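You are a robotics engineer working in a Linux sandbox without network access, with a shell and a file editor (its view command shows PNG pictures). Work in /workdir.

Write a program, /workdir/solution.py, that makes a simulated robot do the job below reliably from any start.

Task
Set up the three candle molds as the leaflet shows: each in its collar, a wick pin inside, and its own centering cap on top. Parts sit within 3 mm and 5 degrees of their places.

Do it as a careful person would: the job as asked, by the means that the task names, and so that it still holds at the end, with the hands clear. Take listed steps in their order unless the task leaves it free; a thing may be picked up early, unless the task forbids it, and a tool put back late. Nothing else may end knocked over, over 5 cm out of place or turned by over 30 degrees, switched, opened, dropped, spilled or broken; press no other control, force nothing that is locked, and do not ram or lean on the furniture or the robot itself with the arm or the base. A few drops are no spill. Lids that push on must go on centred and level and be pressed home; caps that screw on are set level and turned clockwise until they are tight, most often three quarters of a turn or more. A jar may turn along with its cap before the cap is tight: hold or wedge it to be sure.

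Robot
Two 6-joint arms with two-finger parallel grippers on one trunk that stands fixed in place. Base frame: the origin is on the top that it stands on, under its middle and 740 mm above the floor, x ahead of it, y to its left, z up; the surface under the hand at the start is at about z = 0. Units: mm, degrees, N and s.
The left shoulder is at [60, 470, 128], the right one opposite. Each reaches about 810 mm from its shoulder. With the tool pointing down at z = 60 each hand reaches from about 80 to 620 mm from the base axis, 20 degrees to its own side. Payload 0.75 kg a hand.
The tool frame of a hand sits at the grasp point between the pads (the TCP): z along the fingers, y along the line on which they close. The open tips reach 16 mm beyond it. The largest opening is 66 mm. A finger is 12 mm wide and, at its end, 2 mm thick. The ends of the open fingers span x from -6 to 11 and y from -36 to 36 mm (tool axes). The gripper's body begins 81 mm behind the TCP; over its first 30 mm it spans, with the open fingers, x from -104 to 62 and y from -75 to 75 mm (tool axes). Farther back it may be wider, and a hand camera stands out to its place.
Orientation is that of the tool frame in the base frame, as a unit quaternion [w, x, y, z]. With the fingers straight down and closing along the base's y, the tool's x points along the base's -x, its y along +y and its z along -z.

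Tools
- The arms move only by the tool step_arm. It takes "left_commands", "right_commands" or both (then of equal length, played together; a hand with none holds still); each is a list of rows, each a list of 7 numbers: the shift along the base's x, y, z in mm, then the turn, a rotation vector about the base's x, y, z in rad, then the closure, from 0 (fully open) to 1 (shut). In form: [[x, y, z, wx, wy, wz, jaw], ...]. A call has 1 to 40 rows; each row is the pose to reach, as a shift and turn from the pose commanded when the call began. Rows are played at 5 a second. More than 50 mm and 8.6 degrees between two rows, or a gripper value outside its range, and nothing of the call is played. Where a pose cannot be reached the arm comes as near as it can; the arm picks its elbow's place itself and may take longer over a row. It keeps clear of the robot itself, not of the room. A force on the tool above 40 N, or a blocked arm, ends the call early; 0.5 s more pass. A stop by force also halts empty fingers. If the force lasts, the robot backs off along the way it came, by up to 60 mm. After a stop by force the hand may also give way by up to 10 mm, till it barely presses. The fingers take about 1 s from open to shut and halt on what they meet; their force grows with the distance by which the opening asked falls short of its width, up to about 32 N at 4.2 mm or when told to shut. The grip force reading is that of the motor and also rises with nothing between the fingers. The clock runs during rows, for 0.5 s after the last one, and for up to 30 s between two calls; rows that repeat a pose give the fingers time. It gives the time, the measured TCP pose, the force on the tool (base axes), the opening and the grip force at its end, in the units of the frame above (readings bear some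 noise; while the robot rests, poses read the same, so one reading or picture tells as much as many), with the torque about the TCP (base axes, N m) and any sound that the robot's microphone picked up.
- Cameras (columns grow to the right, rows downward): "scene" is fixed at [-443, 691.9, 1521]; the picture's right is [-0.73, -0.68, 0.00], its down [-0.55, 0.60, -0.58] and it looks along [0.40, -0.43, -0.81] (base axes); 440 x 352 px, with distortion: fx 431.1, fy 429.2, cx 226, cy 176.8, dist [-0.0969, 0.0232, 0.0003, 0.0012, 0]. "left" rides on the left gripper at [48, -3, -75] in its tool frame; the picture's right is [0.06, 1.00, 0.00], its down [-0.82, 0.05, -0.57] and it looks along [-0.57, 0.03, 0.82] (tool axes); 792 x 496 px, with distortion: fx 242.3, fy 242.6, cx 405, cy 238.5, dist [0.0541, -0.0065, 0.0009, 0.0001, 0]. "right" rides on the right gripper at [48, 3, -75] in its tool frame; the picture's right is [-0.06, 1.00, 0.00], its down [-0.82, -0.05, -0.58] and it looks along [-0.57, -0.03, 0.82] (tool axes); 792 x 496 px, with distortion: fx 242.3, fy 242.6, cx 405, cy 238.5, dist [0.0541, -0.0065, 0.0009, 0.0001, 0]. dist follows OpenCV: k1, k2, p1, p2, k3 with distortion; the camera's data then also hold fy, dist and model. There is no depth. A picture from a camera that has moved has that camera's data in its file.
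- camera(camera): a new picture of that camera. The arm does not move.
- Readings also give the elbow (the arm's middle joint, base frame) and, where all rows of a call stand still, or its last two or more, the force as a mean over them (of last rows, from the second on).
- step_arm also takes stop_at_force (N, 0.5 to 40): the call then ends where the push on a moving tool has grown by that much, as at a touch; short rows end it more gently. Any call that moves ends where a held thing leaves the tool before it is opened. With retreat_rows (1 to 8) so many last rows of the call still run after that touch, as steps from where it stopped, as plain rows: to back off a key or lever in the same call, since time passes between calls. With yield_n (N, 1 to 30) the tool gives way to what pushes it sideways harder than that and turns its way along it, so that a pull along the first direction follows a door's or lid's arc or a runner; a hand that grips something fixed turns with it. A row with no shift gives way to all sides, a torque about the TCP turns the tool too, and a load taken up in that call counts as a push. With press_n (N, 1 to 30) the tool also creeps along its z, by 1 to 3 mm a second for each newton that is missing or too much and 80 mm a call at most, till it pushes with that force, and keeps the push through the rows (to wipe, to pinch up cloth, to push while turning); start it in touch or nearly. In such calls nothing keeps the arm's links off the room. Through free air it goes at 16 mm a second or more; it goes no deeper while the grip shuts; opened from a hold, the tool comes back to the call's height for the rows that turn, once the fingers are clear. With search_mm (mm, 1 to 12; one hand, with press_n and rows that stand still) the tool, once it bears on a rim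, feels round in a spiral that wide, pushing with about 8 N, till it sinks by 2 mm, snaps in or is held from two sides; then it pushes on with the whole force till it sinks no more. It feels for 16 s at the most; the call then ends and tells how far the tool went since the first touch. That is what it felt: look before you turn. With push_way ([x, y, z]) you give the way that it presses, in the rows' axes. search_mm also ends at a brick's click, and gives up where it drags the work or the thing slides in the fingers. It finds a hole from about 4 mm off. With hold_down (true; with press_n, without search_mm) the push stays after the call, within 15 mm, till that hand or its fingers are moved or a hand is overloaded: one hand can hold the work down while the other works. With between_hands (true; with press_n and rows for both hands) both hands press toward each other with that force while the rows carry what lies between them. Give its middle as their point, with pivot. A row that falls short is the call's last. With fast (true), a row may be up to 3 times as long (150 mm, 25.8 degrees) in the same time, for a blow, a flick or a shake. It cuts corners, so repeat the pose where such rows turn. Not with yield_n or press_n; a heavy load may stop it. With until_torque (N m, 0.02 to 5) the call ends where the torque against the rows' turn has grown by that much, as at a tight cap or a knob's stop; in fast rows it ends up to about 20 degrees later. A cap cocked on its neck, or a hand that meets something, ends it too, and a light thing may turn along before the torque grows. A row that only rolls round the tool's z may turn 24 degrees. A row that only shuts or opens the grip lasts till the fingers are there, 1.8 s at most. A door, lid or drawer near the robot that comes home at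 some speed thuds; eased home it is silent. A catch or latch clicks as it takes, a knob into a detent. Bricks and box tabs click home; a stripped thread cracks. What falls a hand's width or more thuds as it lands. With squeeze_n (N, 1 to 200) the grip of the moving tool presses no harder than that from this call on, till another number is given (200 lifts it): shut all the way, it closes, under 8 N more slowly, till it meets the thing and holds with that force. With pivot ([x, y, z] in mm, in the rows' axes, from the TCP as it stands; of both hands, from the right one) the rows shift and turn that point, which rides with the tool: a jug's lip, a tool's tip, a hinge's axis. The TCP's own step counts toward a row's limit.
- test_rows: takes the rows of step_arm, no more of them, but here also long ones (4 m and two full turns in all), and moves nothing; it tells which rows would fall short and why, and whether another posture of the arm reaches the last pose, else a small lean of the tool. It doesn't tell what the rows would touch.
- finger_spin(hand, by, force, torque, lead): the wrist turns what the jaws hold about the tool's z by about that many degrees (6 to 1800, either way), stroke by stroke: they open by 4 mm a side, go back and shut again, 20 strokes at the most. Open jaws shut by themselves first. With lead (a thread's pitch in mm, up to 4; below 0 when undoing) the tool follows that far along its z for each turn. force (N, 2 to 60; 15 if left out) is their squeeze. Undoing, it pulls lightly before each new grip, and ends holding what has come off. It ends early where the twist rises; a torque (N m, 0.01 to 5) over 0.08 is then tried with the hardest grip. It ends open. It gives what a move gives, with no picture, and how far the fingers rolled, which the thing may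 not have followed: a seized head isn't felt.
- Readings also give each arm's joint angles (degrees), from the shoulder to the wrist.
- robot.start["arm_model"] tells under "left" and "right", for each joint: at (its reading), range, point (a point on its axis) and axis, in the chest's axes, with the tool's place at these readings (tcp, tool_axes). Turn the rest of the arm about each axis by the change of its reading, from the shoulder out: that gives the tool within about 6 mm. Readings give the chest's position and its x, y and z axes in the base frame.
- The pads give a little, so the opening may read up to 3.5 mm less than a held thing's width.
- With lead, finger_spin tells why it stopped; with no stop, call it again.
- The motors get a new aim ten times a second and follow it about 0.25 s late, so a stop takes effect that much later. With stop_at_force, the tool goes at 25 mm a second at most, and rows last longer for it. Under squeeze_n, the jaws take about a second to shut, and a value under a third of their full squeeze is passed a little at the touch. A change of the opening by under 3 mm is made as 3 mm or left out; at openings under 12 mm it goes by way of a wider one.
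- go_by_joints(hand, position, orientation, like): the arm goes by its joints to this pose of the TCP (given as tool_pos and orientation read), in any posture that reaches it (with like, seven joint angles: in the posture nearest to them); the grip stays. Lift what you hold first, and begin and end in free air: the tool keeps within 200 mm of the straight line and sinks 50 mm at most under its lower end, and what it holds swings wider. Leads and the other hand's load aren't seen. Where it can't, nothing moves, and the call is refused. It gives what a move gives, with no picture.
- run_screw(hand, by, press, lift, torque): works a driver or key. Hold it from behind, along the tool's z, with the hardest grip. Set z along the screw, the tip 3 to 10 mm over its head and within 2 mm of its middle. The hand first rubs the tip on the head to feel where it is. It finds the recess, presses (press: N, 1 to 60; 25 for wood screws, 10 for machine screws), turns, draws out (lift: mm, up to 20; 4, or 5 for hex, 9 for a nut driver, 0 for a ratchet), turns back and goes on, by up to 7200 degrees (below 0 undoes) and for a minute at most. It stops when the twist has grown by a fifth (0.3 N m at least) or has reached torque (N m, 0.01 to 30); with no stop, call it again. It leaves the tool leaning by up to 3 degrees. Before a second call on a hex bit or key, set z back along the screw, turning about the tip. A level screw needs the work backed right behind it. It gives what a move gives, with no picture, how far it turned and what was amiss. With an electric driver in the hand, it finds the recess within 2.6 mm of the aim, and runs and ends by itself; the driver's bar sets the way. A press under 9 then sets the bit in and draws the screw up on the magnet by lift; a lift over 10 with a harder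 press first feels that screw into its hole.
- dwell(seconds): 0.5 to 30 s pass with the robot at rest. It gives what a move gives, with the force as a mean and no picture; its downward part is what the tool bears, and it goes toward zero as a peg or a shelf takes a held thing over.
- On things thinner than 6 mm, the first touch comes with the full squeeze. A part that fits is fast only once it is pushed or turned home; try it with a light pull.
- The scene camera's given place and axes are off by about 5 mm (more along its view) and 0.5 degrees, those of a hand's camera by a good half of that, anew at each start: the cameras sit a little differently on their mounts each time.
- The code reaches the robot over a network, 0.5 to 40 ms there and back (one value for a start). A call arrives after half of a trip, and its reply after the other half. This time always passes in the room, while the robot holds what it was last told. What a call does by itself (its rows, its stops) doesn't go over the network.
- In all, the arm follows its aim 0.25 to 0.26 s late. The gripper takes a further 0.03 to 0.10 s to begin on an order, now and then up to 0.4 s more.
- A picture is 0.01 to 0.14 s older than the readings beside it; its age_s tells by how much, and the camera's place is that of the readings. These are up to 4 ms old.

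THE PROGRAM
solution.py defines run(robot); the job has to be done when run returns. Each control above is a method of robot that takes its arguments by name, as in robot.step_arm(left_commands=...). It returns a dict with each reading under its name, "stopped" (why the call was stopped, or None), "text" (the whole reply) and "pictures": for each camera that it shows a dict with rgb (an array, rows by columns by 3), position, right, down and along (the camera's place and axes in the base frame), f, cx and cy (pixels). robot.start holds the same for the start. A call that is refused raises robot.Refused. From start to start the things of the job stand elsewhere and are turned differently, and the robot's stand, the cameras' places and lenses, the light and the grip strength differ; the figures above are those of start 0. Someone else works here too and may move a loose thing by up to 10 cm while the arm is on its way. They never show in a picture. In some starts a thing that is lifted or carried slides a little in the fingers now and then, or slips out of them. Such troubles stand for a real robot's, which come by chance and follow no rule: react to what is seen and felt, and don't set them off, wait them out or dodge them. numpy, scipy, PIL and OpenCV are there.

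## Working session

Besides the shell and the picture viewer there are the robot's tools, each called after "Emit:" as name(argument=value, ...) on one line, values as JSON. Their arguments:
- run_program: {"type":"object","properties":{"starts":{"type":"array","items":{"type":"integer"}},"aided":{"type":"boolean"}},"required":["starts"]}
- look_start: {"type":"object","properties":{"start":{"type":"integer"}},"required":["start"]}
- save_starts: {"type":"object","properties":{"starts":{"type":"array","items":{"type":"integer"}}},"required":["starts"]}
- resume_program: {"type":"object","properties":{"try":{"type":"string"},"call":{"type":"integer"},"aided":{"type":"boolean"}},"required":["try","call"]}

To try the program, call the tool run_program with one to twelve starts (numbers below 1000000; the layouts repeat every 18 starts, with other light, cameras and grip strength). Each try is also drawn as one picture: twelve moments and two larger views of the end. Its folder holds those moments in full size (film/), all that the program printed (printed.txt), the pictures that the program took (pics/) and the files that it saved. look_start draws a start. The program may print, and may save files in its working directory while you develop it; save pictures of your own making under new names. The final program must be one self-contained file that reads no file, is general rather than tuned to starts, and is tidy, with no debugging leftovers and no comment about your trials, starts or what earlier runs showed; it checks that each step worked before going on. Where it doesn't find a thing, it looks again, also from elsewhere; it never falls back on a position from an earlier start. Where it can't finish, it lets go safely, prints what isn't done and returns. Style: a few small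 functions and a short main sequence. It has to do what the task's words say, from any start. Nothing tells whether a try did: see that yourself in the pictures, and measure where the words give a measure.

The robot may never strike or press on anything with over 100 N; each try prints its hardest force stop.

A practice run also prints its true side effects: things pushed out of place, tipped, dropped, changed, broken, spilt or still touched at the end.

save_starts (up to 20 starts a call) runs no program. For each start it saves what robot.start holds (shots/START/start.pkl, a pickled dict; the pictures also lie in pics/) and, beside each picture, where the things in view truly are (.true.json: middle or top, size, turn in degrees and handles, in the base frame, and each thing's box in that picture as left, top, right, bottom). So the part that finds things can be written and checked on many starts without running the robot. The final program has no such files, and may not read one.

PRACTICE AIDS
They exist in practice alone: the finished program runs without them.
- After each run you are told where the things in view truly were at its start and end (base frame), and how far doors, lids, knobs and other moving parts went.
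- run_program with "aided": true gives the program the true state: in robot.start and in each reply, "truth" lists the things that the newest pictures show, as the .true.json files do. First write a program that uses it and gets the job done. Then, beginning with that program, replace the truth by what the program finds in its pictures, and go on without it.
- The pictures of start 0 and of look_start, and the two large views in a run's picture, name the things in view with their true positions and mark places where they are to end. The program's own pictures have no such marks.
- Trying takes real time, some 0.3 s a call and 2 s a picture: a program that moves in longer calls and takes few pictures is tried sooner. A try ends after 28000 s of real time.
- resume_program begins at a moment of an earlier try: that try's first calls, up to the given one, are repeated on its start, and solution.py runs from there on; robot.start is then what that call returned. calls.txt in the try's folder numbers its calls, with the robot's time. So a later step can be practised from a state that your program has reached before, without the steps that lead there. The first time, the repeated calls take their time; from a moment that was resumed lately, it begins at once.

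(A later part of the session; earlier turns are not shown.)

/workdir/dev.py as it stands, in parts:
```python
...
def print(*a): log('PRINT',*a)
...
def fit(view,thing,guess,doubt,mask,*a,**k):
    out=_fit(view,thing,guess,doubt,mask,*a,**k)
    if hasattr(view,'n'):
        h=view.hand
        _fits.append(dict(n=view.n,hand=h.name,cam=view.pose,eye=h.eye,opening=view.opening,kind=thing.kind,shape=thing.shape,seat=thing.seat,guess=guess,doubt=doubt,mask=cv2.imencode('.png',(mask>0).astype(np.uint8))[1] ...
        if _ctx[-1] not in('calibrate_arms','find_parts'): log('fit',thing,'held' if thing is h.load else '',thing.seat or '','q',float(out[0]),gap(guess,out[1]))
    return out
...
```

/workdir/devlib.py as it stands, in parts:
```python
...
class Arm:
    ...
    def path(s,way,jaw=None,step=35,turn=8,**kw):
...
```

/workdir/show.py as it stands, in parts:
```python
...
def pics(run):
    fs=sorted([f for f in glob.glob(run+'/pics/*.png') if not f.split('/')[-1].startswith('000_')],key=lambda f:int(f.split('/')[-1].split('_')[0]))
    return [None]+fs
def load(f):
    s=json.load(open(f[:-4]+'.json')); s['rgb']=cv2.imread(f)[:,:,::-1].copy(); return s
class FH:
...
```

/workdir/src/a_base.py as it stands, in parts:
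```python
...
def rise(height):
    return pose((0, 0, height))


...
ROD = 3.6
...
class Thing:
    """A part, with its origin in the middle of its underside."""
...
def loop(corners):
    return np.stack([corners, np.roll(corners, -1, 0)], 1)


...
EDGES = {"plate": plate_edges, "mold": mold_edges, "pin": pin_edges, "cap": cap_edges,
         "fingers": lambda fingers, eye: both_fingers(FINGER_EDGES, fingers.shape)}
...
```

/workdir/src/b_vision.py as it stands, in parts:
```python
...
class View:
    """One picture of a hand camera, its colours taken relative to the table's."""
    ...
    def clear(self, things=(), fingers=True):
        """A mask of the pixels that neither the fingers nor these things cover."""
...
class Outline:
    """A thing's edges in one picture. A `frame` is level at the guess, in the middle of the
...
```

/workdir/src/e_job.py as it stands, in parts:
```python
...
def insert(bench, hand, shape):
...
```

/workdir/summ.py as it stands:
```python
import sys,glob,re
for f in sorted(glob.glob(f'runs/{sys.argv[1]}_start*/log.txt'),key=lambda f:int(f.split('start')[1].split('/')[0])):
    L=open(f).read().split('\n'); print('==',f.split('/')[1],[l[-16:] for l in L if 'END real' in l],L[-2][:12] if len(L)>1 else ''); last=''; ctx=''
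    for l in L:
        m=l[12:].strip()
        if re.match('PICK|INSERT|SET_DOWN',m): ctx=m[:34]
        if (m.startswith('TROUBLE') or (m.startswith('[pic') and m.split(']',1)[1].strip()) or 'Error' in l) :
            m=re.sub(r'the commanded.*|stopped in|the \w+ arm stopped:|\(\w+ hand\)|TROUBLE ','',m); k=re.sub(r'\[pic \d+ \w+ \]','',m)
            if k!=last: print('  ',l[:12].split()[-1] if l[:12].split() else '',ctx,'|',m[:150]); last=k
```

Emit:
run_program(starts=[36,37,38,39,40,41,42,43,44,45,46,47], aided=true)

```text
start 36: the program ran to its end; ended at 486 s after 313 calls; force stops 0; side effects: none; picture: runs/020_start36/film.png
truly, at the start (base frame, mm): pouring plate middle [245.0, -71.0, 11.0], turned 69.0 degrees; round mold middle [465.0, -242.0, 33.0], turned 82.0 degrees; wick pin middle [407.0, 372.0, 51.0], turned 5.0 degrees; round centering cap middle [481.0, 235.0, 8.0], turned 58.0 degrees; square mold middle [121.0, -277.0, 33.0], turned 176.0 degrees; wick pin middle [453.0, -106.0, 51.0], turned 159.0 degrees; square centering cap middle [473.0, 38.0, 8.0], turned -9.0 degrees; hexagon mold middle [348.0, -363.0, 33.0], turned 68.0 degrees; wick pin middle [321.0, -460.0, 51.0], turned 102.0 degrees; hexagon centering cap middle [207.0, 287.0, 8.0], turned -151.0 degrees; leaflet middle [678.0, -87.0, 133.0], turned -87.0 degrees
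truly, at the end (base frame, mm): pouring plate middle [245.0, -71.0, 11.0], turned 69.0 degrees; round mold middle [209.0, -164.0, 43.0], turned 45.0 degrees; wick pin middle [282.0, 22.0, 65.0], turned -60.0 degrees; round centering cap middle [209.0, -164.0, 77.0], turned 7.0 degrees; square mold middle [245.0, -71.0, 43.0], turned 159.0 degrees; wick pin middle [245.0, -71.0, 65.0], turned 107.0 degrees; square centering cap middle [245.0, -71.0, 77.0], turned -22.0 degrees; hexagon mold middle [282.0, 22.0, 43.0], turned 69.0 degrees; wick pin middle [209.0, -165.0, 65.0], turned 155.0 degrees; hexagon centering cap middle [282.0, 22.0, 77.0], turned 130.0 degrees

start 37: the program ran to its end; ended at 580 s after 393 calls; force stops 0; side effects: none; picture: runs/020_start37/film.png
truly, at the start (base frame, mm): pouring plate middle [240.0, -35.0, 11.0], turned -99.0 degrees; round mold middle [433.0, -184.0, 33.0], turned -48.0 degrees; wick pin middle [410.0, -3.0, 51.0], turned -151.0 degrees; round centering cap middle [301.0, 190.0, 8.0], turned -90.0 degrees; square mold middle [286.0, -274.0, 33.0], turned -5.0 degrees; wick pin middle [113.0, 351.0, 51.0], turned -124.0 degrees; square centering cap middle [190.0, 214.0, 8.0], turned -108.0 degrees; hexagon mold middle [397.0, -91.0, 33.0], turned 144.0 degrees; wick pin middle [119.0, 85.0, 51.0], turned 92.0 degrees; hexagon centering cap middle [424.0, 162.0, 8.0], turned -9.0 degrees; leaflet middle [620.0, -107.0, 133.0], turned -100.0 degrees
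truly, at the end (base frame, mm): pouring plate middle [240.0, -35.0, 11.0], turned -99.0 degrees; square mold middle [240.0, -36.0, 43.0], turned 171.0 degrees; square centering cap middle [240.0, -36.0, 77.0], turned 171.0 degrees; hexagon mold middle [224.0, -134.0, 43.0], turned 141.0 degrees; hexagon centering cap middle [224.0, -134.0, 77.0], turned 20.0 degrees

start 38: the program ran to its end; ended at 443 s after 285 calls; force stops 0; side effects: mold cap round is still touched; picture: runs/020_start38/film.png
truly, at the start (base frame, mm): pouring plate middle [306.0, 58.0, 11.0], turned -89.0 degrees; round mold middle [340.0, -349.0, 33.0], turned 130.0 degrees; wick pin middle [176.0, 188.0, 51.0], turned 164.0 degrees; round centering cap middle [218.0, 313.0, 8.0], turned -155.0 degrees; square mold middle [419.0, -57.0, 33.0], turned -130.0 degrees; wick pin middle [311.0, 419.0, 51.0], turned -117.0 degrees; square centering cap middle [119.0, 41.0, 8.0], turned 160.0 degrees; hexagon mold middle [299.0, -212.0, 33.0], turned 172.0 degrees; wick pin middle [210.0, -152.0, 51.0], turned 174.0 degrees; hexagon centering cap middle [412.0, 312.0, 8.0], turned 137.0 degrees; leaflet middle [638.0, 41.0, 133.0], turned -70.0 degrees
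truly, at the end (base frame, mm): pouring plate middle [306.0, 58.0, 11.0], turned -89.0 degrees; round mold middle [305.0, 158.0, 43.0], turned -125.0 degrees; wick pin middle [306.0, 59.0, 65.0], turned -136.0 degrees; round centering cap middle [298.0, 161.0, 85.0], turned -149.0 degrees; square mold middle [306.0, 58.0, 43.0], turned -89.0 degrees; wick pin middle [306.0, 158.0, 65.0], turned -102.0 degrees; square centering cap middle [119.0, 41.0, 8.0], turned 160.0 degrees; hexagon mold middle [307.0, -43.0, 43.0], turned 151.0 degrees; hexagon centering cap middle [412.0, 312.0, 8.0], turned 137.0 degrees; leaflet middle [638.0, 41.0, 133.0], turned -70.0 degrees
^^^^^^^^^^^^^^^^^^^^^^^^^^^^^^^^^^^^^^^^^^^^^^^^^^^^^^
ValueError: min() iterable argument is empty

start 39: the program ran to its end; ended at 605 s after 397 calls; force stops 0; side effects: none; picture: runs/020_start39/film.png
truly, at the start (base frame, mm): pouring plate middle [304.0, 71.0, 11.0], turned 84.0 degrees; round mold middle [295.0, -428.0, 33.0], turned 129.0 degrees; wick pin middle [140.0, 208.0, 51.0], turned 88.0 degrees; round centering cap middle [466.0, 268.0, 8.0], turned 67.0 degrees; square mold middle [441.0, -41.0, 33.0], turned 126.0 degrees; wick pin middle [433.0, 63.0, 51.0], turned -43.0 degrees; square centering cap middle [239.0, 487.0, 8.0], turned 99.0 degrees; hexagon mold middle [234.0, -341.0, 33.0], turned 58.0 degrees; wick pin middle [175.0, 24.0, 51.0], turned -6.0 degrees; hexagon centering cap middle [110.0, 311.0, 8.0], turned -20.0 degrees; leaflet middle [628.0, -112.0, 133.0], turned -93.0 degrees
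truly, at the end (base frame, mm): pouring plate middle [304.0, 71.0, 11.0], turned 84.0 degrees; round mold middle [293.0, -28.0, 43.0], turned 139.0 degrees; wick pin middle [303.0, 72.0, 65.0], turned 144.0 degrees; round centering cap middle [293.0, -28.0, 77.0], turned 21.0 degrees; square mold middle [303.0, 71.0, 43.0], turned 174.0 degrees; wick pin middle [315.0, 171.0, 65.0], turned -46.0 degrees; square centering cap middle [303.0, 72.0, 77.0], turned 84.0 degrees; hexagon mold middle [315.0, 171.0, 43.0], turned 84.0 degrees; wick pin middle [293.0, -28.0, 65.0], turned 13.0 degrees; hexagon centering cap middle [316.0, 171.0, 77.0], turned 143.0 degrees

start 40: the program ran to its end; ended at 436 s after 296 calls; force stops 0; side effects: mold cap round is still touched; picture: runs/020_start40/film.png
truly, at the start (base frame, mm): pouring plate middle [215.0, -23.0, 11.0], turned -131.0 degrees; round mold middle [251.0, -446.0, 33.0], turned 141.0 degrees; wick pin middle [494.0, 133.0, 51.0], turned 104.0 degrees; round centering cap middle [307.0, 266.0, 8.0], turned -141.0 degrees; square mold middle [401.0, -276.0, 33.0], turned 54.0 degrees; wick pin middle [144.0, 203.0, 51.0], turned 130.0 degrees; square centering cap middle [424.0, 301.0, 8.0], turned -98.0 degrees; hexagon mold middle [423.0, -83.0, 33.0], turned -97.0 degrees; wick pin middle [408.0, 86.0, 51.0], turned 132.0 degrees; hexagon centering cap middle [179.0, 335.0, 8.0], turned 57.0 degrees; leaflet middle [670.0, 61.0, 133.0], turned -79.0 degrees
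truly, at the end (base frame, mm): pouring plate middle [215.0, -23.0, 11.0], turned -131.0 degrees; round mold middle [282.0, 53.0, 43.0], turned -155.0 degrees; wick pin middle [149.0, -97.0, 65.0], turned 65.0 degrees; round centering cap middle [274.0, 62.0, 80.0], turned -149.0 degrees; square mold middle [215.0, -22.0, 43.0], turned 139.0 degrees; wick pin middle [215.0, -22.0, 65.0], turned 86.0 degrees; square centering cap middle [424.0, 301.0, 8.0], turned -98.0 degrees; hexagon mold middle [149.0, -97.0, 43.0], turned -11.0 degrees; wick pin middle [282.0, 54.0, 65.0], turned 147.0 degrees; hexagon centering cap middle [179.0, 335.0, 8.0], turned 57.0 degrees; leaflet middle [670.0, 61.0, 133.0], turned -79.0 degrees
^^^^^^^^^^^^^^^^^^^^^^^^^^^^^^^^^^^^^^^^^^^^^^^^^^^^^^
ValueError: min() iterable argument is empty

start 41: the program ran to its end; ended at 174 s after 92 calls; force stops 0; side effects: mold square is still touched; picture: runs/020_start41/film.png
truly, at the start (base frame, mm): pouring plate middle [160.0, 70.0, 11.0], turned 84.0 degrees; round mold middle [305.0, -146.0, 33.0], turned -47.0 degrees; wick pin middle [322.0, 53.0, 51.0], turned 153.0 degrees; round centering cap middle [358.0, 442.0, 8.0], turned 146.0 degrees; square mold middle [200.0, -324.0, 33.0], turned 72.0 degrees; wick pin middle [410.0, 261.0, 51.0], turned -142.0 degrees; square centering cap middle [368.0, 151.0, 8.0], turned -9.0 degrees; hexagon mold middle [306.0, -341.0, 33.0], turned 13.0 degrees; wick pin middle [435.0, -35.0, 51.0], turned 41.0 degrees; hexagon centering cap middle [215.0, 384.0, 8.0], turned -171.0 degrees; leaflet middle [629.0, -34.0, 133.0], turned -85.0 degrees
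truly, at the end (base frame, mm): pouring plate middle [160.0, 70.0, 11.0], turned 84.0 degrees; round mold middle [149.0, -29.0, 43.0], turned -97.0 degrees; wick pin middle [322.0, 53.0, 51.0], turned 153.0 degrees; round centering cap middle [358.0, 442.0, 8.0], turned 146.0 degrees; square mold middle [55.0, 89.0, 45.0], turned 90.0 degrees; wick pin middle [410.0, 261.0, 51.0], turned -142.0 degrees; square centering cap middle [368.0, 151.0, 8.0], turned -9.0 degrees; hexagon mold middle [306.0, -341.0, 33.0], turned 13.0 degrees; wick pin middle [435.0, -35.0, 51.0], turned 41.0 degrees; hexagon centering cap middle [215.0, 384.0, 8.0], turned -171.0 degrees
e {thing} is not where it should be")
<run_path>.Trouble: the square mold is not where it should be

start 42: the program ran to its end; ended at 302 s after 191 calls; force stops 0; side effects: none; picture: runs/020_start42/film.png
truly, at the start (base frame, mm): pouring plate middle [202.0, -18.0, 11.0], turned -109.0 degrees; round mold middle [48.0, -212.0, 33.0], turned -141.0 degrees; wick pin middle [370.0, 115.0, 51.0], turned 137.0 degrees; round centering cap middle [299.0, 250.0, 8.0], turned -97.0 degrees; square mold middle [295.0, -320.0, 33.0], turned -1.0 degrees; wick pin middle [110.0, 255.0, 51.0], turned 43.0 degrees; square centering cap middle [375.0, 36.0, 8.0], turned -1.0 degrees; hexagon mold middle [406.0, -378.0, 33.0], turned 42.0 degrees; wick pin middle [411.0, -140.0, 51.0], turned -7.0 degrees; hexagon centering cap middle [430.0, 200.0, 8.0], turned 137.0 degrees; leaflet middle [583.0, -85.0, 133.0], turned -90.0 degrees
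truly, at the end (base frame, mm): pouring plate middle [202.0, -18.0, 11.0], turned -109.0 degrees; round mold middle [234.0, 77.0, 43.0], turned -149.0 degrees; wick pin middle [370.0, 115.0, 51.0], turned 137.0 degrees; round centering cap middle [299.0, 250.0, 8.0], turned -97.0 degrees; square mold middle [201.0, -18.0, 43.0], turned 71.0 degrees; square centering cap middle [375.0, 36.0, 8.0], turned -1.0 degrees; hexagon mold middle [169.0, -112.0, 43.0], turned 71.0 degrees; wick pin middle [411.0, -140.0, 51.0], turned -7.0 degrees; hexagon centering cap middle [430.0, 200.0, 8.0], turned 137.0 degrees
 in search
    raise Trouble(f"the {part} was not found")
<run_path>.Trouble: the pin was not found

start 43: the program ran to its end; ended at 523 s after 335 calls; force stops 0; side effects: none; picture: runs/020_start43/film.png
truly, at the start (base frame, mm): pouring plate middle [141.0, 76.0, 11.0], turned -85.0 degrees; round mold middle [316.0, -260.0, 33.0], turned 111.0 degrees; wick pin middle [289.0, 129.0, 51.0], turned -144.0 degrees; round centering cap middle [294.0, 459.0, 8.0], turned 97.0 degrees; square mold middle [501.0, -170.0, 33.0], turned 178.0 degrees; wick pin middle [261.0, 252.0, 51.0], turned 113.0 degrees; square centering cap middle [435.0, 131.0, 8.0], turned -142.0 degrees; hexagon mold middle [313.0, -120.0, 33.0], turned 135.0 degrees; wick pin middle [276.0, -37.0, 51.0], turned 78.0 degrees; hexagon centering cap middle [261.0, 360.0, 8.0], turned 63.0 degrees; leaflet middle [618.0, 90.0, 133.0], turned -90.0 degrees
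truly, at the end (base frame, mm): pouring plate middle [141.0, 76.0, 11.0], turned -85.0 degrees; round mold middle [131.0, 175.0, 43.0], turned -174.0 degrees; round centering cap middle [131.0, 175.0, 77.0], turned 21.0 degrees; square mold middle [141.0, 76.0, 43.0], turned -174.0 degrees; square centering cap middle [141.0, 76.0, 77.0], turned -174.0 degrees; hexagon mold middle [150.0, -24.0, 43.0], turned 155.0 degrees; wick pin middle [150.0, -24.0, 65.0], turned 125.0 degrees; hexagon centering cap middle [150.0, -24.0, 77.0], turned 35.0 degrees

start 44: the program ran to its end; ended at 307 s after 192 calls; force stops 0; side effects: none; picture: runs/020_start44/film.png
truly, at the start (base frame, mm): pouring plate middle [307.0, -70.0, 11.0], turned -91.0 degrees; round mold middle [101.0, -5.0, 33.0], turned -85.0 degrees; wick pin middle [459.0, 70.0, 51.0], turned 98.0 degrees; round centering cap middle [310.0, 171.0, 8.0], turned 45.0 degrees; square mold middle [183.0, -197.0, 33.0], turned 38.0 degrees; wick pin middle [191.0, 55.0, 51.0], turned -132.0 degrees; square centering cap middle [139.0, 283.0, 8.0], turned -165.0 degrees; hexagon mold middle [480.0, -238.0, 33.0], turned 12.0 degrees; wick pin middle [415.0, -57.0, 51.0], turned 8.0 degrees; hexagon centering cap middle [418.0, 201.0, 8.0], turned -166.0 degrees; leaflet middle [686.0, -14.0, 133.0], turned -91.0 degrees
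truly, at the end (base frame, mm): pouring plate middle [307.0, -70.0, 11.0], turned -91.0 degrees; round mold middle [310.0, 30.0, 43.0], turned -72.0 degrees; wick pin middle [459.0, 70.0, 51.0], turned 98.0 degrees; round centering cap middle [310.0, 171.0, 8.0], turned 45.0 degrees; square mold middle [308.0, -69.0, 43.0], turned -2.0 degrees; wick pin middle [309.0, 31.0, 65.0], turned -120.0 degrees; square centering cap middle [139.0, 283.0, 8.0], turned -165.0 degrees; hexagon mold middle [304.0, -170.0, 43.0], turned 29.0 degrees; wick pin middle [415.0, -57.0, 51.0], turned 8.0 degrees; hexagon centering cap middle [418.0, 201.0, 8.0], turned -166.0 degrees
 in search
    raise Trouble(f"the {part} was not found")
<run_path>.Trouble: the pin was not found

start 45: the program ran to its end; ended at 463 s after 305 calls; force stops 1, the hardest at 52 N; side effects: none; picture: runs/020_start45/film.png
truly, at the start (base frame, mm): pouring plate middle [247.0, -13.0, 11.0], turned 88.0 degrees; round mold middle [332.0, 190.0, 33.0], turned -117.0 degrees; wick pin middle [0.0, -217.0, 51.0], turned -154.0 degrees; round centering cap middle [-6.0, -329.0, 8.0], turned -96.0 degrees; square mold middle [294.0, 382.0, 33.0], turned -82.0 degrees; square centering cap middle [205.0, -476.0, 8.0], turned 162.0 degrees; hexagon mold middle [60.0, 306.0, 33.0], turned -127.0 degrees; wick pin middle [120.0, 162.0, 51.0], turned -130.0 degrees; hexagon centering cap middle [344.0, -339.0, 8.0], turned 99.0 degrees
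truly, at the end (base frame, mm): pouring plate middle [247.0, -13.0, 11.0], turned 88.0 degrees; round mold middle [244.0, -112.0, 43.0], turned -139.0 degrees; wick pin middle [244.0, -112.0, 65.0], turned 174.0 degrees; round centering cap middle [244.0, -112.0, 77.0], turned -134.0 degrees; square mold middle [247.0, -12.0, 43.0], turned 88.0 degrees; wick pin middle [247.0, -12.0, 65.0], turned 27.0 degrees; square centering cap middle [205.0, -476.0, 8.0], turned 162.0 degrees; hexagon mold middle [250.0, 87.0, 43.0], turned -92.0 degrees; wick pin middle [250.0, 87.0, 65.0], turned -79.0 degrees; hexagon centering cap middle [344.0, -339.0, 8.0], turned 99.0 degrees
ts limit at 52 N (the readings are from after the stop); the commanded pose is now the measured one

start 46: the program ran to its end; ended at 539 s after 343 calls; force stops 0; side effects: none; picture: runs/020_start46/film.png
truly, at the start (base frame, mm): pouring plate middle [184.0, 71.0, 11.0], turned 66.0 degrees; round mold middle [354.0, -391.0, 33.0], turned 154.0 degrees; round centering cap middle [408.0, -68.0, 8.0], turned -137.0 degrees; square mold middle [222.0, -366.0, 33.0], turned -162.0 degrees; wick pin middle [206.0, -191.0, 51.0], turned 125.0 degrees; square centering cap middle [454.0, 191.0, 8.0], turned 162.0 degrees; hexagon mold middle [412.0, -165.0, 33.0], turned -128.0 degrees; wick pin middle [432.0, -294.0, 51.0], turned 157.0 degrees; hexagon centering cap middle [343.0, 305.0, 8.0], turned -131.0 degrees; leaflet middle [668.0, 6.0, 133.0], turned -92.0 degrees
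truly, at the end (base frame, mm): pouring plate middle [184.0, 71.0, 11.0], turned 66.0 degrees; round mold middle [143.0, -20.0, 43.0], turned 132.0 degrees; wick pin middle [184.0, 71.0, 65.0], turned 44.0 degrees; round centering cap middle [143.0, -20.0, 77.0], turned -121.0 degrees; square mold middle [184.0, 71.0, 43.0], turned -114.0 degrees; wick pin middle [143.0, -21.0, 65.0], turned 129.0 degrees; square centering cap middle [184.0, 71.0, 77.0], turned 156.0 degrees; hexagon mold middle [225.0, 163.0, 43.0], turned -114.0 degrees; wick pin middle [225.0, 163.0, 65.0], turned -135.0 degrees; hexagon centering cap middle [225.0, 163.0, 77.0], turned -174.0 degrees

start 47: the program ran to its end; ended at 540 s after 333 calls; force stops 0; side effects: none; picture: runs/020_start47/film.png
truly, at the start (base frame, mm): pouring plate middle [148.0, -159.0, 11.0], turned -160.0 degrees; round mold middle [267.0, -573.0, 33.0], turned 2.0 degrees; wick pin middle [202.0, 25.0, 51.0], turned -138.0 degrees; round centering cap middle [407.0, 39.0, 8.0], turned 127.0 degrees; square mold middle [312.0, -434.0, 33.0], turned -131.0 degrees; wick pin middle [421.0, 160.0, 51.0], turned 126.0 degrees; square centering cap middle [275.0, 236.0, 8.0], turned -82.0 degrees; hexagon mold middle [397.0, -359.0, 33.0], turned 58.0 degrees; wick pin middle [350.0, -255.0, 51.0], turned 107.0 degrees; hexagon centering cap middle [175.0, 158.0, 8.0], turned 28.0 degrees; leaflet middle [636.0, -238.0, 133.0], turned -88.0 degrees
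truly, at the end (base frame, mm): pouring plate middle [148.0, -159.0, 11.0], turned -160.0 degrees; round mold middle [242.0, -125.0, 43.0], turned 129.0 degrees; wick pin middle [242.0, -125.0, 65.0], turned -177.0 degrees; round centering cap middle [242.0, -125.0, 77.0], turned 117.0 degrees; square mold middle [148.0, -158.0, 43.0], turned -70.0 degrees; wick pin middle [54.0, -194.0, 65.0], turned 72.0 degrees; square centering cap middle [148.0, -158.0, 77.0], turned -160.0 degrees; hexagon mold middle [54.0, -193.0, 43.0], turned 140.0 degrees; wick pin middle [148.0, -159.0, 65.0], turned 110.0 degrees; hexagon centering cap middle [54.0, -193.0, 77.0], turned 20.0 degrees
```

```bash
cd /workdir; python3 summ.py 020
```

```text
== 020_start36 [' END real 557.34']  485.9 c313 
== 020_start37 [' END real 650.51']  579.7 c393 
   c280 INSERT left round cap round | the round cap did not go all the way down
   c314 INSERT left square cap square | the square cap did not go all the way down
== 020_start38 [' END real 519.21']  443.4 c285 
   c45 PICK right round mold [ 342.7 -350 | the round mold is not where it should be
   c90 INSERT left round mold round | the round mold did not go all the way down
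   c265 INSERT left round cap round | the round mold is not where it should be
   c276 INSERT left round cap round | the round cap did not go all the way down
   ValueError: INSERT left round cap round | min() iterable argument is empty
== 020_start39 [' END real 669.94']  605.0 c397 
   c70 INSERT right round mold round | [pic 23 right ] round mold [292.0, -28.0, 44.0] t1 y139.0
   c176 INSERT right pin round | the pin does not sit right
   c206 INSERT left pin square | the pin did not go in
   c279 INSERT left round cap round | the round cap did not go all the way down
   c340 INSERT left hexagon cap hexagon | the hexagon cap did not go all the way down
   c357 INSERT left hexagon cap hexagon | the hexagon mold is not where it should be
== 020_start40 [' END real 519.70']  436.4 c296 
   c147 INSERT left pin round | the pin did not go in
   c262 INSERT left round cap round | the round mold is not where it should be
   c277 INSERT left round cap round | the round cap did not go all the way down
   ValueError: INSERT left round cap round | min() iterable argument is empty
== 020_start41 [' END real 287.50']  174.2 c92  
   c83 INSERT right square mold square | [pic 27 right ] square mold [160.0, 56.0, 59.0] t1 y84.0
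   c83 INSERT right square mold square | the square mold is not where it should be
   c85 INSERT right square mold square | [pic 28 right ] square mold [160.0, 58.0, 63.0] t0 y85.0
   c85 INSERT right square mold square | the square mold is not where it should be
   c87 INSERT right square mold square | [pic 29 right ] square mold [158.0, 58.0, 64.0] t0 y85.0
   c87 INSERT right square mold square | the square mold is not where it should be
   c89 INSERT right square mold square | [pic 30 right ] square mold [162.0, 56.0, 67.0] t0 y85.0
   c89 INSERT right square mold square | the square mold is not where it should be
   c92 SET_DOWN right square mold [ 60. 1 | [pic 31 right ] square mold [55.0, 89.0, 45.0] t3 y90.0
   c92 SET_DOWN right square mold [ 60. 1 | the square mold is not where it should be
== 020_start42 [' END real 397.27']  302.1 c191 
   c66 INSERT right round mold round | the round mold did not go all the way down
   c157 INSERT left pin round | the pin does not sit right
   c191 INSERT left pin round | the pin was not found
== 020_start43 [' END real 585.86']  523.0 c335 
   c117 INSERT right square mold square | the square mold did not go all the way down
   c260 INSERT left round cap round | the round mold is not where it should be
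   c273 INSERT left round cap round | the round cap does not sit right
   c315 INSERT left hexagon cap hexagon | the hexagon mold is not where it should be
== 020_start44 [' END real 391.80']  306.9 c192 
   c158 INSERT left pin round | the pin does not sit right
   c192 INSERT left pin round | the pin was not found
== 020_start45 [' END real 523.52']  463.1 c305 
   c46 PICK left round mold [332.  190.   | the round mold is not where it should be
   c179 INSERT right pin square |   row 6 : the held thing left the tool; 
   c228 INSERT right round cap round | [pic 55 right ] wick pin [260.0, -115.0, 68.0] t18 y175.0
   c255 PICK right square cap [ 198.1 -473 | the fingers missed the square cap
   c305 PICK right square cap [ 198.2 -475 |   row 5 : the force on the tool passed its limit at 52 N (the readings are from after the stop); 
== 020_start46 [' END real 569.58']  538.9 c343 
== 020_start47 [' END real 584.22']  539.9 c333 
```

```bash
cd /workdir; sec(){ awk -v a=$2 -v b=$3 '{c=substr($0,9,5)+0} c>=a&&c<=b' runs/$1/log.txt | grep -v -E " (trim|dip|settle|set_jaws|LOWER_IN)$" | cut -c8-${4:-120}; }; declare -f sec > sec.sh; sec 020_start38 258 278; echo; sec 020_start40 258 266; sec 020_start43 257 274
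```

```text
c258   [pic 59 left ] 
c258   fit round cap   q 0.63 [ 0.1 -0.3 -0.1 -0.  -0.1 -0. ]
c259   settled [-0.  -0.5  0.3  0.   0.1 -0.1]
c260   settled [-0.1  0.1  0.3  0.1  0.1 -0. ]
c263   [pic 60 left ] 
c263   fit round cap held  q 0.54 [ 0.2  0.1 -0.  -0.2  0.1  0.1]
c263   -> width 55.10 (11s)
c263 INSERT left round cap round
c265     [pic 61 left ] 
c265     fit round cap held  q 0.57 [-0.1  0.1  0.3  0.3  0.4 -0.1]
c265     fit round mold  round q 0.00 [ 0.  0. -0.  0. -0. -0.]
c265     fit round mold  round q 0.00 [ 0.  0. -0.  0. -0. -0.]
c265     TROUBLE the round mold is not where it should be
c265   PRINT the round mold is not where it should be
c267     [pic 62 left ] 
c267     fit round cap held  q 0.56 [ 0.  -0.  -0.  -0.1 -0.   0.1]
c267     fit round mold  round q 0.00 [-0.  0. -0.  0.  0. -0.]
c267     fit round mold  round q 0.00 [-0.  0. -0.  0.  0. -0.]
c267     TROUBLE the round mold is not where it should be
c267   PRINT the round mold is not where it should be
c269     [pic 63 left ] 
c269     fit round cap held  q 0.56 [-0.  -0.   0.   0.   0.  -0.1]
c269     fit round mold  round q 0.00 [ 0.2  0.2  0.  -0.   0.  -0. ]
c269     fit round mold  round q 0.59 [-6.  -3.3 -2.2 -1.1 -0.8 -0.5]
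c270     settled [ 1.3 -0.8  1.5 -0.1 -0.1  0. ]
c271     settled [-1.2  0.7 -1.5  0.3 -0.  -0.2]
c272     . [ 0.4 -0.8  5.7 -1.9 -1.9  0.1] F -0.80 w 54.70
c273     . [ 0.7 -0.9  4.3 -1.8 -1.8  0.1] F 0.90 w 54.70
c274     . [-0.7 -0.5  1.9 -1.3 -1.4  0.1] F 3.10 w 54.70
c275     . [-0.7 -0.5  1.8 -1.3 -1.4  0.1] F 6.40 w 54.70
c276     . [-1.  -0.4  1.5 -1.3 -1.3  0.1] F 10.50 w 54.70
c276     dip -> 12.53 F 10.50
c276     TROUBLE the round cap did not go all the way down
c276   PRINT the round cap did not go all the way down
c278     [pic 64 left ] 
c278     fit round cap held  q 0.31 [ 0.1  0.2  2.2 -3.  -5.3 -3.7]
c278     fit round mold  round q 0.55 [-0.8  5.1 -0.6 -0.2  0.1 -0.1]

c260   [pic 53 left ] 
c260   fit round cap held  q 0.53 [0.6 0.7 0.9 0.1 0.1 0. ]
c260   -> width 55.00 (9s)
c260 INSERT left round cap round
c262     [pic 54 left ] 
c262     fit round cap held  q 0.49 [-0.2  0.1  0.5  0.3  0.7  0.1]
c262     fit round mold  round q 0.00 [ 0.  0.  0. -0. -0.  0.]
c262     fit round mold  round q 0.00 [ 0.  0.  0. -0. -0.  0.]
c262     TROUBLE the round mold is not where it should be
c262   PRINT the round mold is not where it should be
c264     [pic 55 left ] 
c264     fit round cap held  q 0.49 [-0.   0.1  0.1  0.3  0.   0.1]
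c264     fit round mold  round q 0.47 [ 0.   0.6  0.4  0.3 -0.1  0.1]
c257   [pic 57 left ] 
c257   fit round cap held  q 0.54 [ 0.1 -0.6  0.2 -0.3 -0.2  0. ]
c257   -> width 55.20 (11s)
c257 INSERT left round cap round
c260     [pic 58 left ] 
c260     fit round cap held  q 0.56 [-0.1 -0.  -0.1  0.2  0.3  0.3]
c260     fit round mold  round q 0.27 [-0.6 -0.7  0.  -0.1  0.1 -0. ]
c260     fit round mold  round q 0.00 [-0.8 -0.8 -0.3 -0.4  0.3 -0.4]
c260     TROUBLE the round mold is not where it should be
c260   PRINT the round mold is not where it should be
c262     [pic 59 left ] 
c262     fit round cap held  q 0.56 [ 0.  0.  0.  0. -0.  0.]
c262     fit round mold  round q 0.41 [-0.6 -0.3  0.1 -0.1  0.2  0. ]
c263     settled [-0.6 -1.2 -0.  -0.4 -0.1  0.5]
c264     settled [1.1 0.3 0.1 0.1 0.2 0.3]
c265     . [ 1.2 -0.2  4.2 -1.7  0.7 -0. ] F 1.50 w 55.20
c266     . [ 0.7  0.3  1.5 -1.2  1.  -0.1] F 1.50 w 55.20
c267     . [ 0.7  1.4 -1.9 -0.6  1.2 -0.2] F 4.10 w 55.20
c268     . [ 1.3  2.4 -3.7 -0.1  1.2 -0.1] F 7.00 w 55.20
c269     . [ 1.2  2.  -4.7 -0.   1.3 -0.1] F 11.20 w 55.20
c269     dip -> 6.27 F 11.20
c269     -> (10s)
c273   [pic 60 left ] 
c273   fit round cap  round q 0.63 [ 0.3  3.5  0.1  0.1 -0.4 -0.3]
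c273   PRINT CONFIRM round cap 0.63 [-3.2  1.5  0.2  0.4 -0.1 -0.3]
c273   TROUBLE the round cap does not sit right
c273 PRINT the round cap does not sit right
c273 RECOVER
```

```bash
cd /workdir; python3 show.py 020_start38 61 63 64 020_start43 58 59 60 -c
```

```text
(no output)
```

View /workdir/tmp/a.png

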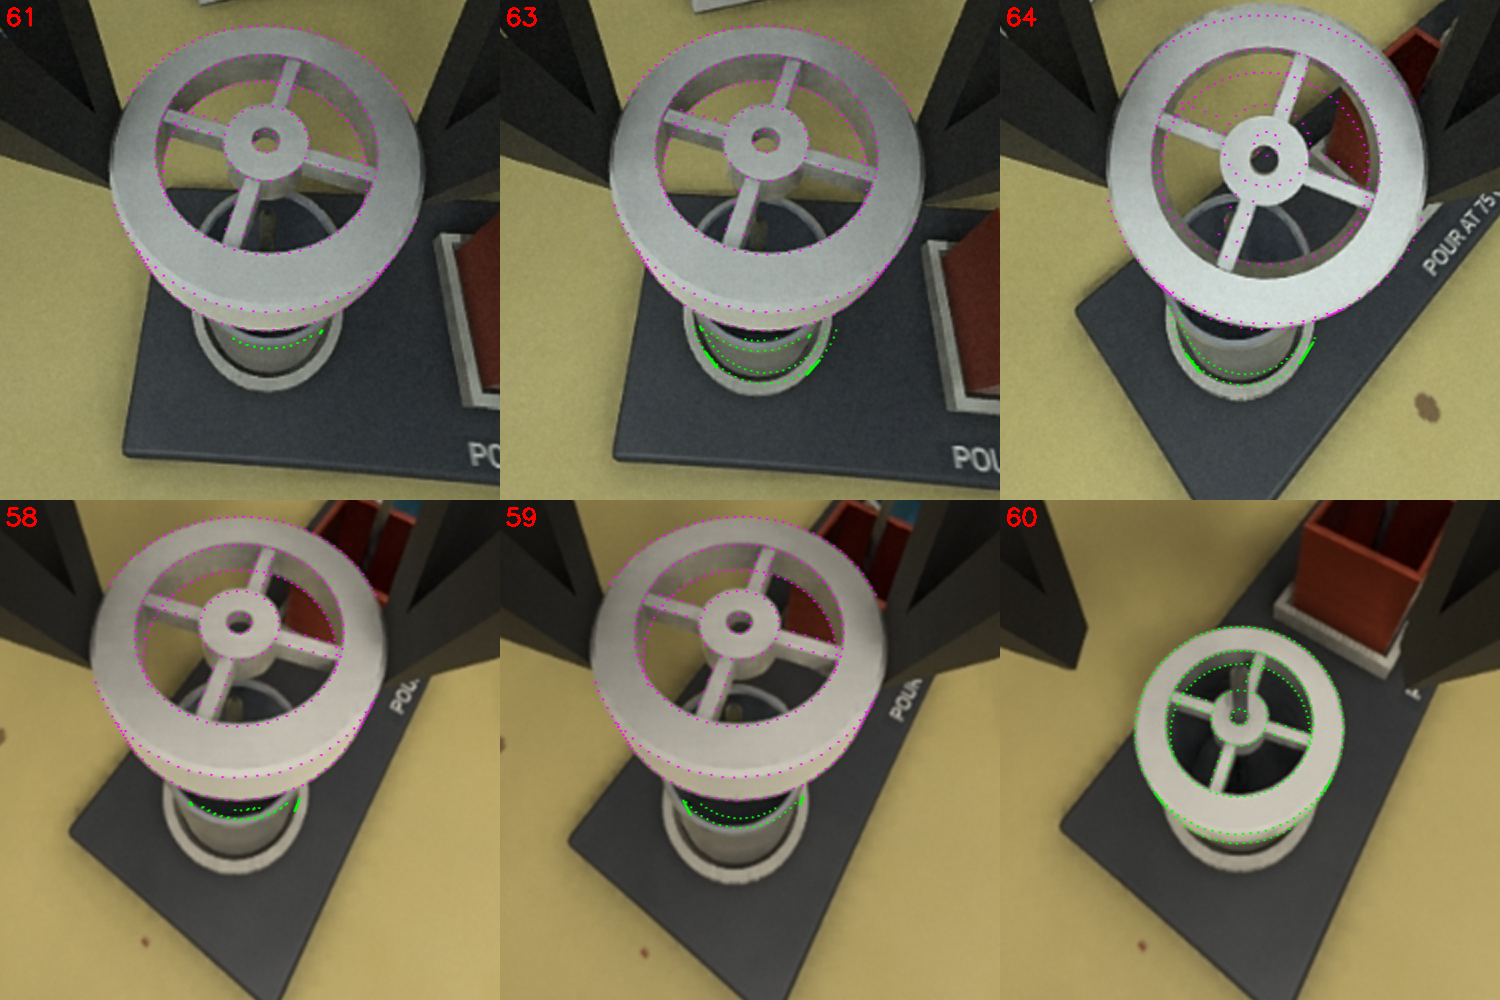

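```bash
cd /workdir; . ./sec.sh; sec 020_start41 76 84; sec 020_start45 222 262 | grep -v " \. "; python3 show.py 020_start41 26 27 020_start45 54 55 56 57 -c
```

```text
c76    settled [-0.3  1.1 -0.5  0.1 -0.2  0.3]
c77    settled [ 0.5 -1.  -0.4 -0.   0.2  0.4]
c80    [pic 26 right ] 
c80    fit square mold held  q 0.51 [ 2.5 -1.5  0.6  0.2 -0.1  0.2]
c80    -> width 45.10 (10s)
c80  INSERT right square mold square
c83      [pic 27 right ] square mold [160.0, 56.0, 59.0] t1 y84.0
c83      fit square mold held  q 0.25 [-3.6  4.8  1.5  1.  -0.1  1.4]
c83      fit square mold held  q 0.28 [-2.4  4.7 -0.2 -2.6 -0.1  1.1]
c83      TROUBLE the square mold is not where it should be
c83    PRINT the square mold is not where it should be
c222   settled [-0.3 -0.8  0.5  0.2  0.3 -0.2]
c225   [pic 54 right ] 
c225   fit round cap held  q 0.54 [-0.1 -0.4  0.1  0.2 -0.4  0.1]
c225   -> width 55.20 (13s)
c225 INSERT right round cap round
c228     [pic 55 right ] wick pin [260.0, -115.0, 68.0] t18 y175.0
c228     fit round cap held  q 0.49 [ 0.   0.   0.5  0.5 -0.4  3.4]
c228     fit round mold  round q 0.59 [ 0.9 -0.  -1.   0.1 -0.1 -0.2]
c230     settled [ 0.8 -0.1 -0.3  0.  -0.2  0.1]
c233     settled [-0.6 -2.1 -1.5 -0.6  0.1  0. ]
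c240     dip -> 4.46 F 7.70
c240     -> (24s)
c244   [pic 56 right ] 
c244   fit round cap  round q 0.62 [-0.4  0.3  0.5  0.3  0.2  0.6]
c244   PRINT CONFIRM round cap 0.62 [-0.5 -0.1  0.5  0.1  0.3  0.6]
c244   -> (29s)
c244 PLAN square cap square
c244   -> 3.08 (0s)
c244 PRINT PLAN square cap square 3.08 right 0.00 None
c244 PICK right square cap [ 198.1 -473.8   -0.9]
c246   [pic 57 right ] 
c246   fit square cap   q 0.56 [-0.1 -0.9  0.3  0.1  0.4 -0. ]
c247   !! right hand out of reach, approached as far as the arm can: row 4 (row 4: the arm would meet the robot's
c248   [pic 58 right ] 
c248   fit square cap   q 0.54 [ 0.1 -0.2  0.   0.1  0.2  0. ]
c249   !! right hand out of reach, approached as far as the arm can: row 1 (row 1: the arm would meet the robot's
c250   !! right hand out of reach, approached as far as the arm can: row 1 (row 1: the arm would meet the robot's
c251   !! right hand out of reach, approached as far as the arm can: row 1 (row 1: the arm would meet the robot's
c251   settled [-5.1  1.6 10.1  0.   0.2 -0.4]
c252   !! right hand out of reach, approached as far as the arm can: row 1 (row 1: the arm would meet the robot's
c253   !! right hand out of reach, approached as far as the arm can: row 1 (row 1: the arm would meet the robot's
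c254   !! right hand out of reach, approached as far as the arm can: row 1 (row 1: the arm would meet the robot's
c254   settled [-12.1   2.   27.6   0.2   2.2  -0.4]
c255   !! right hand out of reach, approached as far as the arm can: row 1 (row 1: the arm would meet the robot's
c255   TROUBLE the fingers missed the square cap
c255 PRINT the fingers missed the square cap
c255 RECOVER
c257   SEARCH square cap [ 198.1 -474.9   -0.6]
c259     [pic 59 right ] 
c259     FIND_PARTS
c259       -> square cap:[ 198. -475.   -0.] hexagon cap:[ 339. -340.   -0.] (0s)
c259 PLAN square cap square
c259   -> 3.07 (0s)
c259 PRINT PLAN square cap square 3.07 right 0.00 None
c259 PICK right square cap [ 198.4 -475.4   -0.2]
c261   [pic 60 right ] 
c261   fit square cap   q 0.54 [-0.3  0.6 -0.8  0.7  0.8 -0.2]
c262   !! right hand out of reach, approached as far as the arm can: row 1 (row 1: the arm would meet the robot's
```

View /workdir/tmp/a.png

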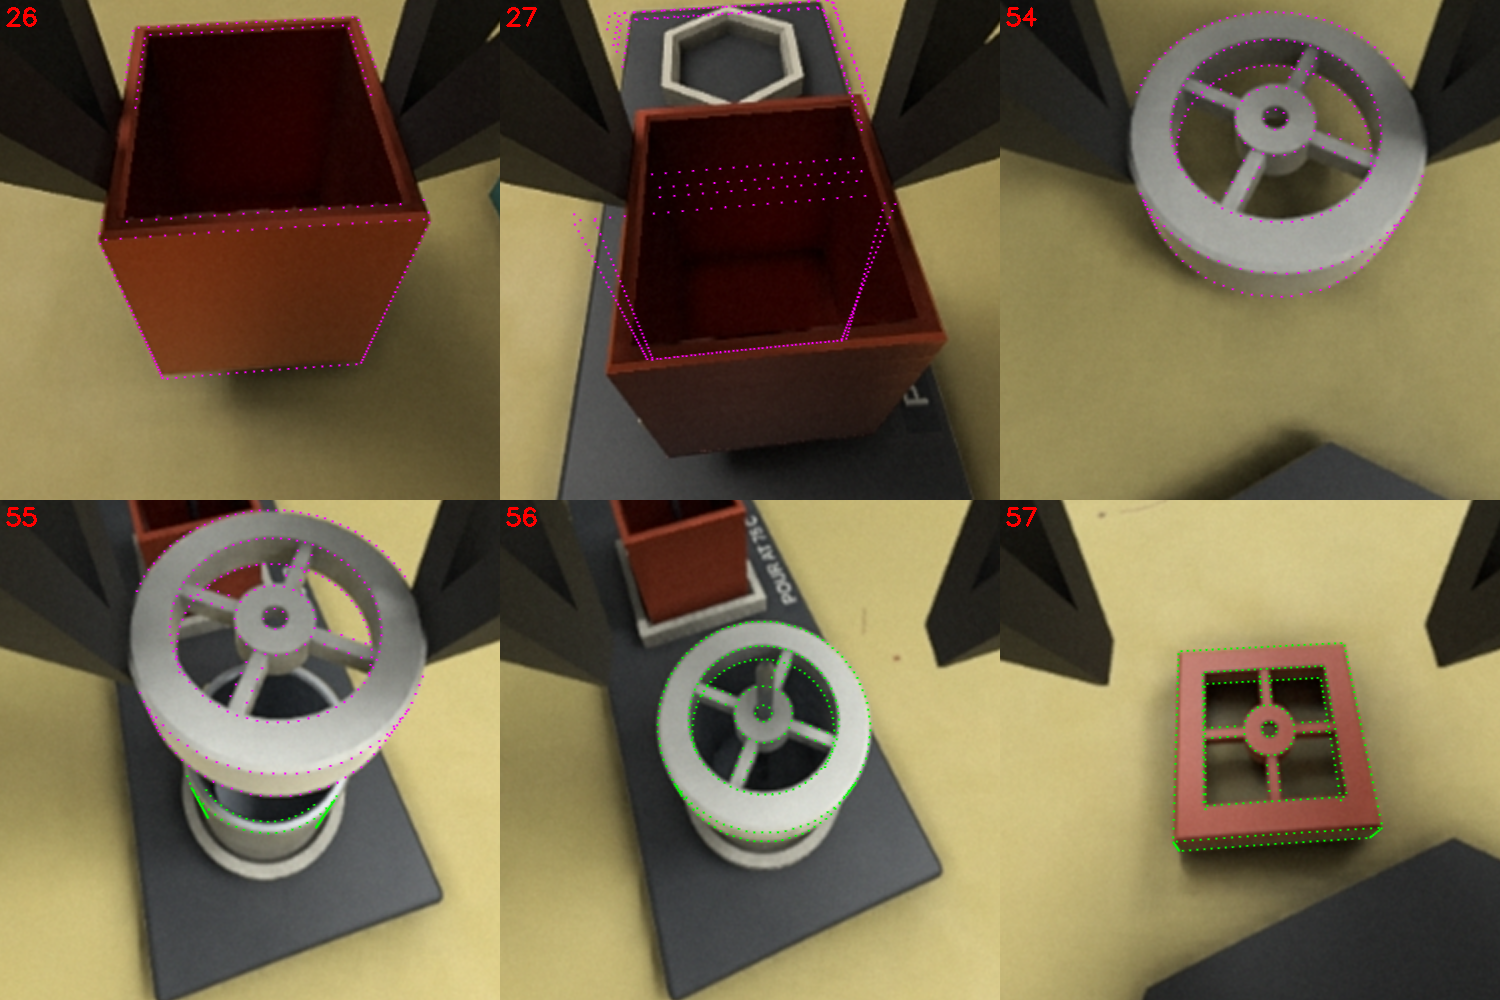

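```bash
cd /workdir; . ./sec.sh; grep -h "out of reach" runs/020_*/log.txt | cut -c14- | sed 's/row [0-9]*/row N/g; s/[0-9.]* mm/X/g' | sort | uniq -c | sort -rn | head -4 | cut -c1-330; grep -c "out of reach" runs/020_*/log.txt | grep -v ":0"; grep -h CONFIRM runs/020_*/log.txt | awk '{k=($5=="pin"||$4=="pin")?"pin":"o"; if(k=="pin") print}' | sed 's/.*CONFIRM pin//' | awk '{printf "%s ",$1}'; echo; for s in "37 276 280" "37 310 314" "38 86 90" "39 202 206" "39 275 279" "39 336 340" "40 143 147" "42 62 66" "43 113 117"; do set -- $s; echo "-- $1"; sec 020_start$1 $2 $3 90 | grep -v PRINT | tail -5; done
```

```text
     10  !! right hand out of reach, approached as far as the arm can: row N (row N: the arm would meet the robot's body; short by X and 1.0 degrees)
      5  !! right hand out of reach, approached as far as the arm can: row N (row N: the arm would meet the robot's body; short by X and 6.0 degrees)
      4  !! right hand out of reach, approached as far as the arm can: row N (row N: the arm would meet the robot's body; short by X and 4.0 degrees)
      3  !! right hand out of reach, approached as far as the arm can: row N (row N: the arm would meet the robot's body; short by X and 7.0 degrees)
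runs/020_start45/log.txt:30
0.27 0.33 0.40 0.30 0.42 0.27 0.37 0.43 0.29 0.22 0.28 0.39 0.30 0.32 0.31 0.34 0.22 0.23 0.32 0.37 0.31 0.15 0.22 0.29 0.28 0.25 0.27 0.28 0.33 0.31 0.37 0.37 
-- 37
c278     . [-0.3  0.5 -0.3 -0.6 -0.2 -0.3] F 4.30 w 54.10
c279     . [-0.6  0.6 -1.2 -0.5 -0.1 -0.3] F 6.30 w 54.10
c280     . [-0.6  0.9 -1.9 -0.3 -0.1 -0.3] F 10.20 w 54.10
c280     dip -> 9.12 F 10.20
c280     TROUBLE the round cap did not go all the way down
-- 37
c312     . [ 0.1 -0.2  3.6 -0.2  0.6 -0.2] F 1.30 w 53.80
c313     . [ 0.1 -0.2  3.5 -0.2  0.6 -0.2] F 4.60 w 53.80
c314     . [ 0.1 -0.3  3.4 -0.2  0.6 -0.4] F 7.50 w 53.80
c314     dip -> 14.39 F 7.50
c314     TROUBLE the square cap did not go all the way down
-- 38
c88      . [-1.2  0.4 -4.3  0.4  0.3  0.1] F 0.10 w 45.40
c89      . [-0.6  0.8 -5.1  0.4  0.3  0.1] F 3.90 w 45.40
c90      . [-0.1  0.5 -5.7  0.4  0.3  0.1] F 6.40 w 45.40
c90      dip -> 9.29 F 6.40
c90      TROUBLE the round mold did not go all the way down
-- 39
c204     . [-0.  -0.3  1.  -0.7 -0.7 -0.1] F 1.70 w 2.40
c205     . [-0.1 -0.3  0.9 -0.7 -0.7 -0.1] F 3.60 w 2.40
c206     . [-0.  -0.6  0.7 -0.7 -0.7 -0.1] F 7.30 w 2.40
c206     dip -> 6.73 F 7.30
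c206     TROUBLE the pin did not go in
-- 39
c277     . [-0.2 -1.5 -0.   0.7  0.8 -0.1] F 0.70 w 54.50
c278     . [ 0.1 -1.8 -3.   1.   0.9 -0.1] F -0.10 w 54.50
c279     . [ 0.1 -1.8 -3.1  1.1  0.8 -0.1] F 5.10 w 54.50
c279     dip -> 7.86 F 5.10
c279     TROUBLE the round cap did not go all the way down
-- 39
c338     . [ 1.8  0.5  0.5 -0.1  0.4 -0.1] F 2.10 w 54.00
c339     . [ 1.7  0.7 -0.  -0.1  0.5 -0.1] F 5.60 w 54.00
c340     . [ 1.7  0.6 -0.4 -0.1  0.5 -0.1] F 9.40 w 54.20
c340     dip -> 10.60 F 9.40
c340     TROUBLE the hexagon cap did not go all the way down
-- 40
c145     . [ 0.4  1.4 -0.6  0.5  0.5 -0.1] F -1.70 w 2.90
c146     . [ 0.4  1.3 -0.6  0.5  0.5 -0.1] F 2.10 w 2.90
c147     . [ 0.5  1.3 -0.7  0.6  0.4 -0.1] F 4.30 w 2.90
c147     dip -> 5.31 F 4.30
c147     TROUBLE the pin did not go in
-- 42
c64      . [1.9 2.5 2.3 0.2 0.1 0. ] F 2.00 w 46.10
c65      . [ 0.8 -0.2 -3.1 -0.8  0.3  0.1] F -0.90 w 46.10
c66      . [ 0.7  1.  -3.2 -0.5  0.4  0.1] F 4.40 w 46.10
c66      dip -> 11.82 F 4.40
c66      TROUBLE the round mold did not go all the way down
-- 43
c115     . [ 0.9 -0.3 -1.7  0.1  0.3 -0.1] F 1.30 w 45.40
c116     . [ 1.1 -0.8 -3.6 -0.1  0.3  0. ] F 1.90 w 45.40
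c117     . [ 0.8 -0.6 -3.9 -0.1  0.3  0. ] F 4.70 w 45.40
c117     dip -> 11.09 F 4.70
c117     TROUBLE the square mold did not go all the way down
```

```bash
cd /workdir; cat > tmp/pinc.py <<'E'
import sys; sys.path.insert(0,'.')
from show import *
pos=[];neg=[]
for run in sorted(glob.glob('runs/020_start*')):
    F=[e for e in pickle.load(open(run+'/fits.pkl','rb')) if e['ctx']=='insert' and e['seat']]; P=pics(run)
    for e in F:
        if e['kind']=='pin': pos.append((View(FH(e),load(P[e['n']])),e['guess'],e['seat']))
        if e['kind']=='mold': neg.append((View(FH(e),load(P[e['n']])),e['out'][1]@rise(4),e['seat']))
def make(z0):
    def pe(_,eye):
        across = np.array([-eye[1], eye[0], 0]) / max(norm(eye[:2]), 1e-6)
        profile = [(ROD / 2, z0), (ROD / 2, 97), (.5, 101)]
        return [loop(np.array([side * r * across + (0, 0, z) for r, z in profile]))[:2] for side in (-1, 1)]
    return pe
oi=Outline.__init__
for z0,sp in((50,1.5),(65,.8),(75,.55)):
    EDGES['pin']=make(z0)
    def ini(s,*a): oi(s,*a); s.spacing=sp
    Outline.__init__=ini
    for name,S in(('pos',pos),('neg',neg)):
        q=[(fit(v,Thing('pin','round',g,s),g,(1.3,1.5,.5,1),v.clear(),3)[0],s[0]) for v,g,s in S]
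        print(z0,name,' '.join(f'{a:.2f}{b}' for a,b in (sorted(q)[:8] if name=='pos' else sorted(q)[-8:])))
E
python3 tmp/pinc.py
```

```text
50 pos 0.15r 0.21r 0.22r 0.22h 0.24r 0.25r 0.26r 0.27s
50 neg 0.03r 0.03h 0.04h 0.04h 0.07h 0.07h 0.08h 0.15h
65 pos 0.21r 0.25r 0.27r 0.27r 0.28r 0.29r 0.31r 0.31r
65 neg 0.06h 0.06r 0.06h 0.07h 0.08h 0.14h 0.15h 0.30h
75 pos 0.23r 0.26r 0.27r 0.34r 0.34r 0.35r 0.35s 0.36r
75 neg 0.05h 0.08h 0.09h 0.09h 0.12h 0.13h 0.18h 0.32h
```

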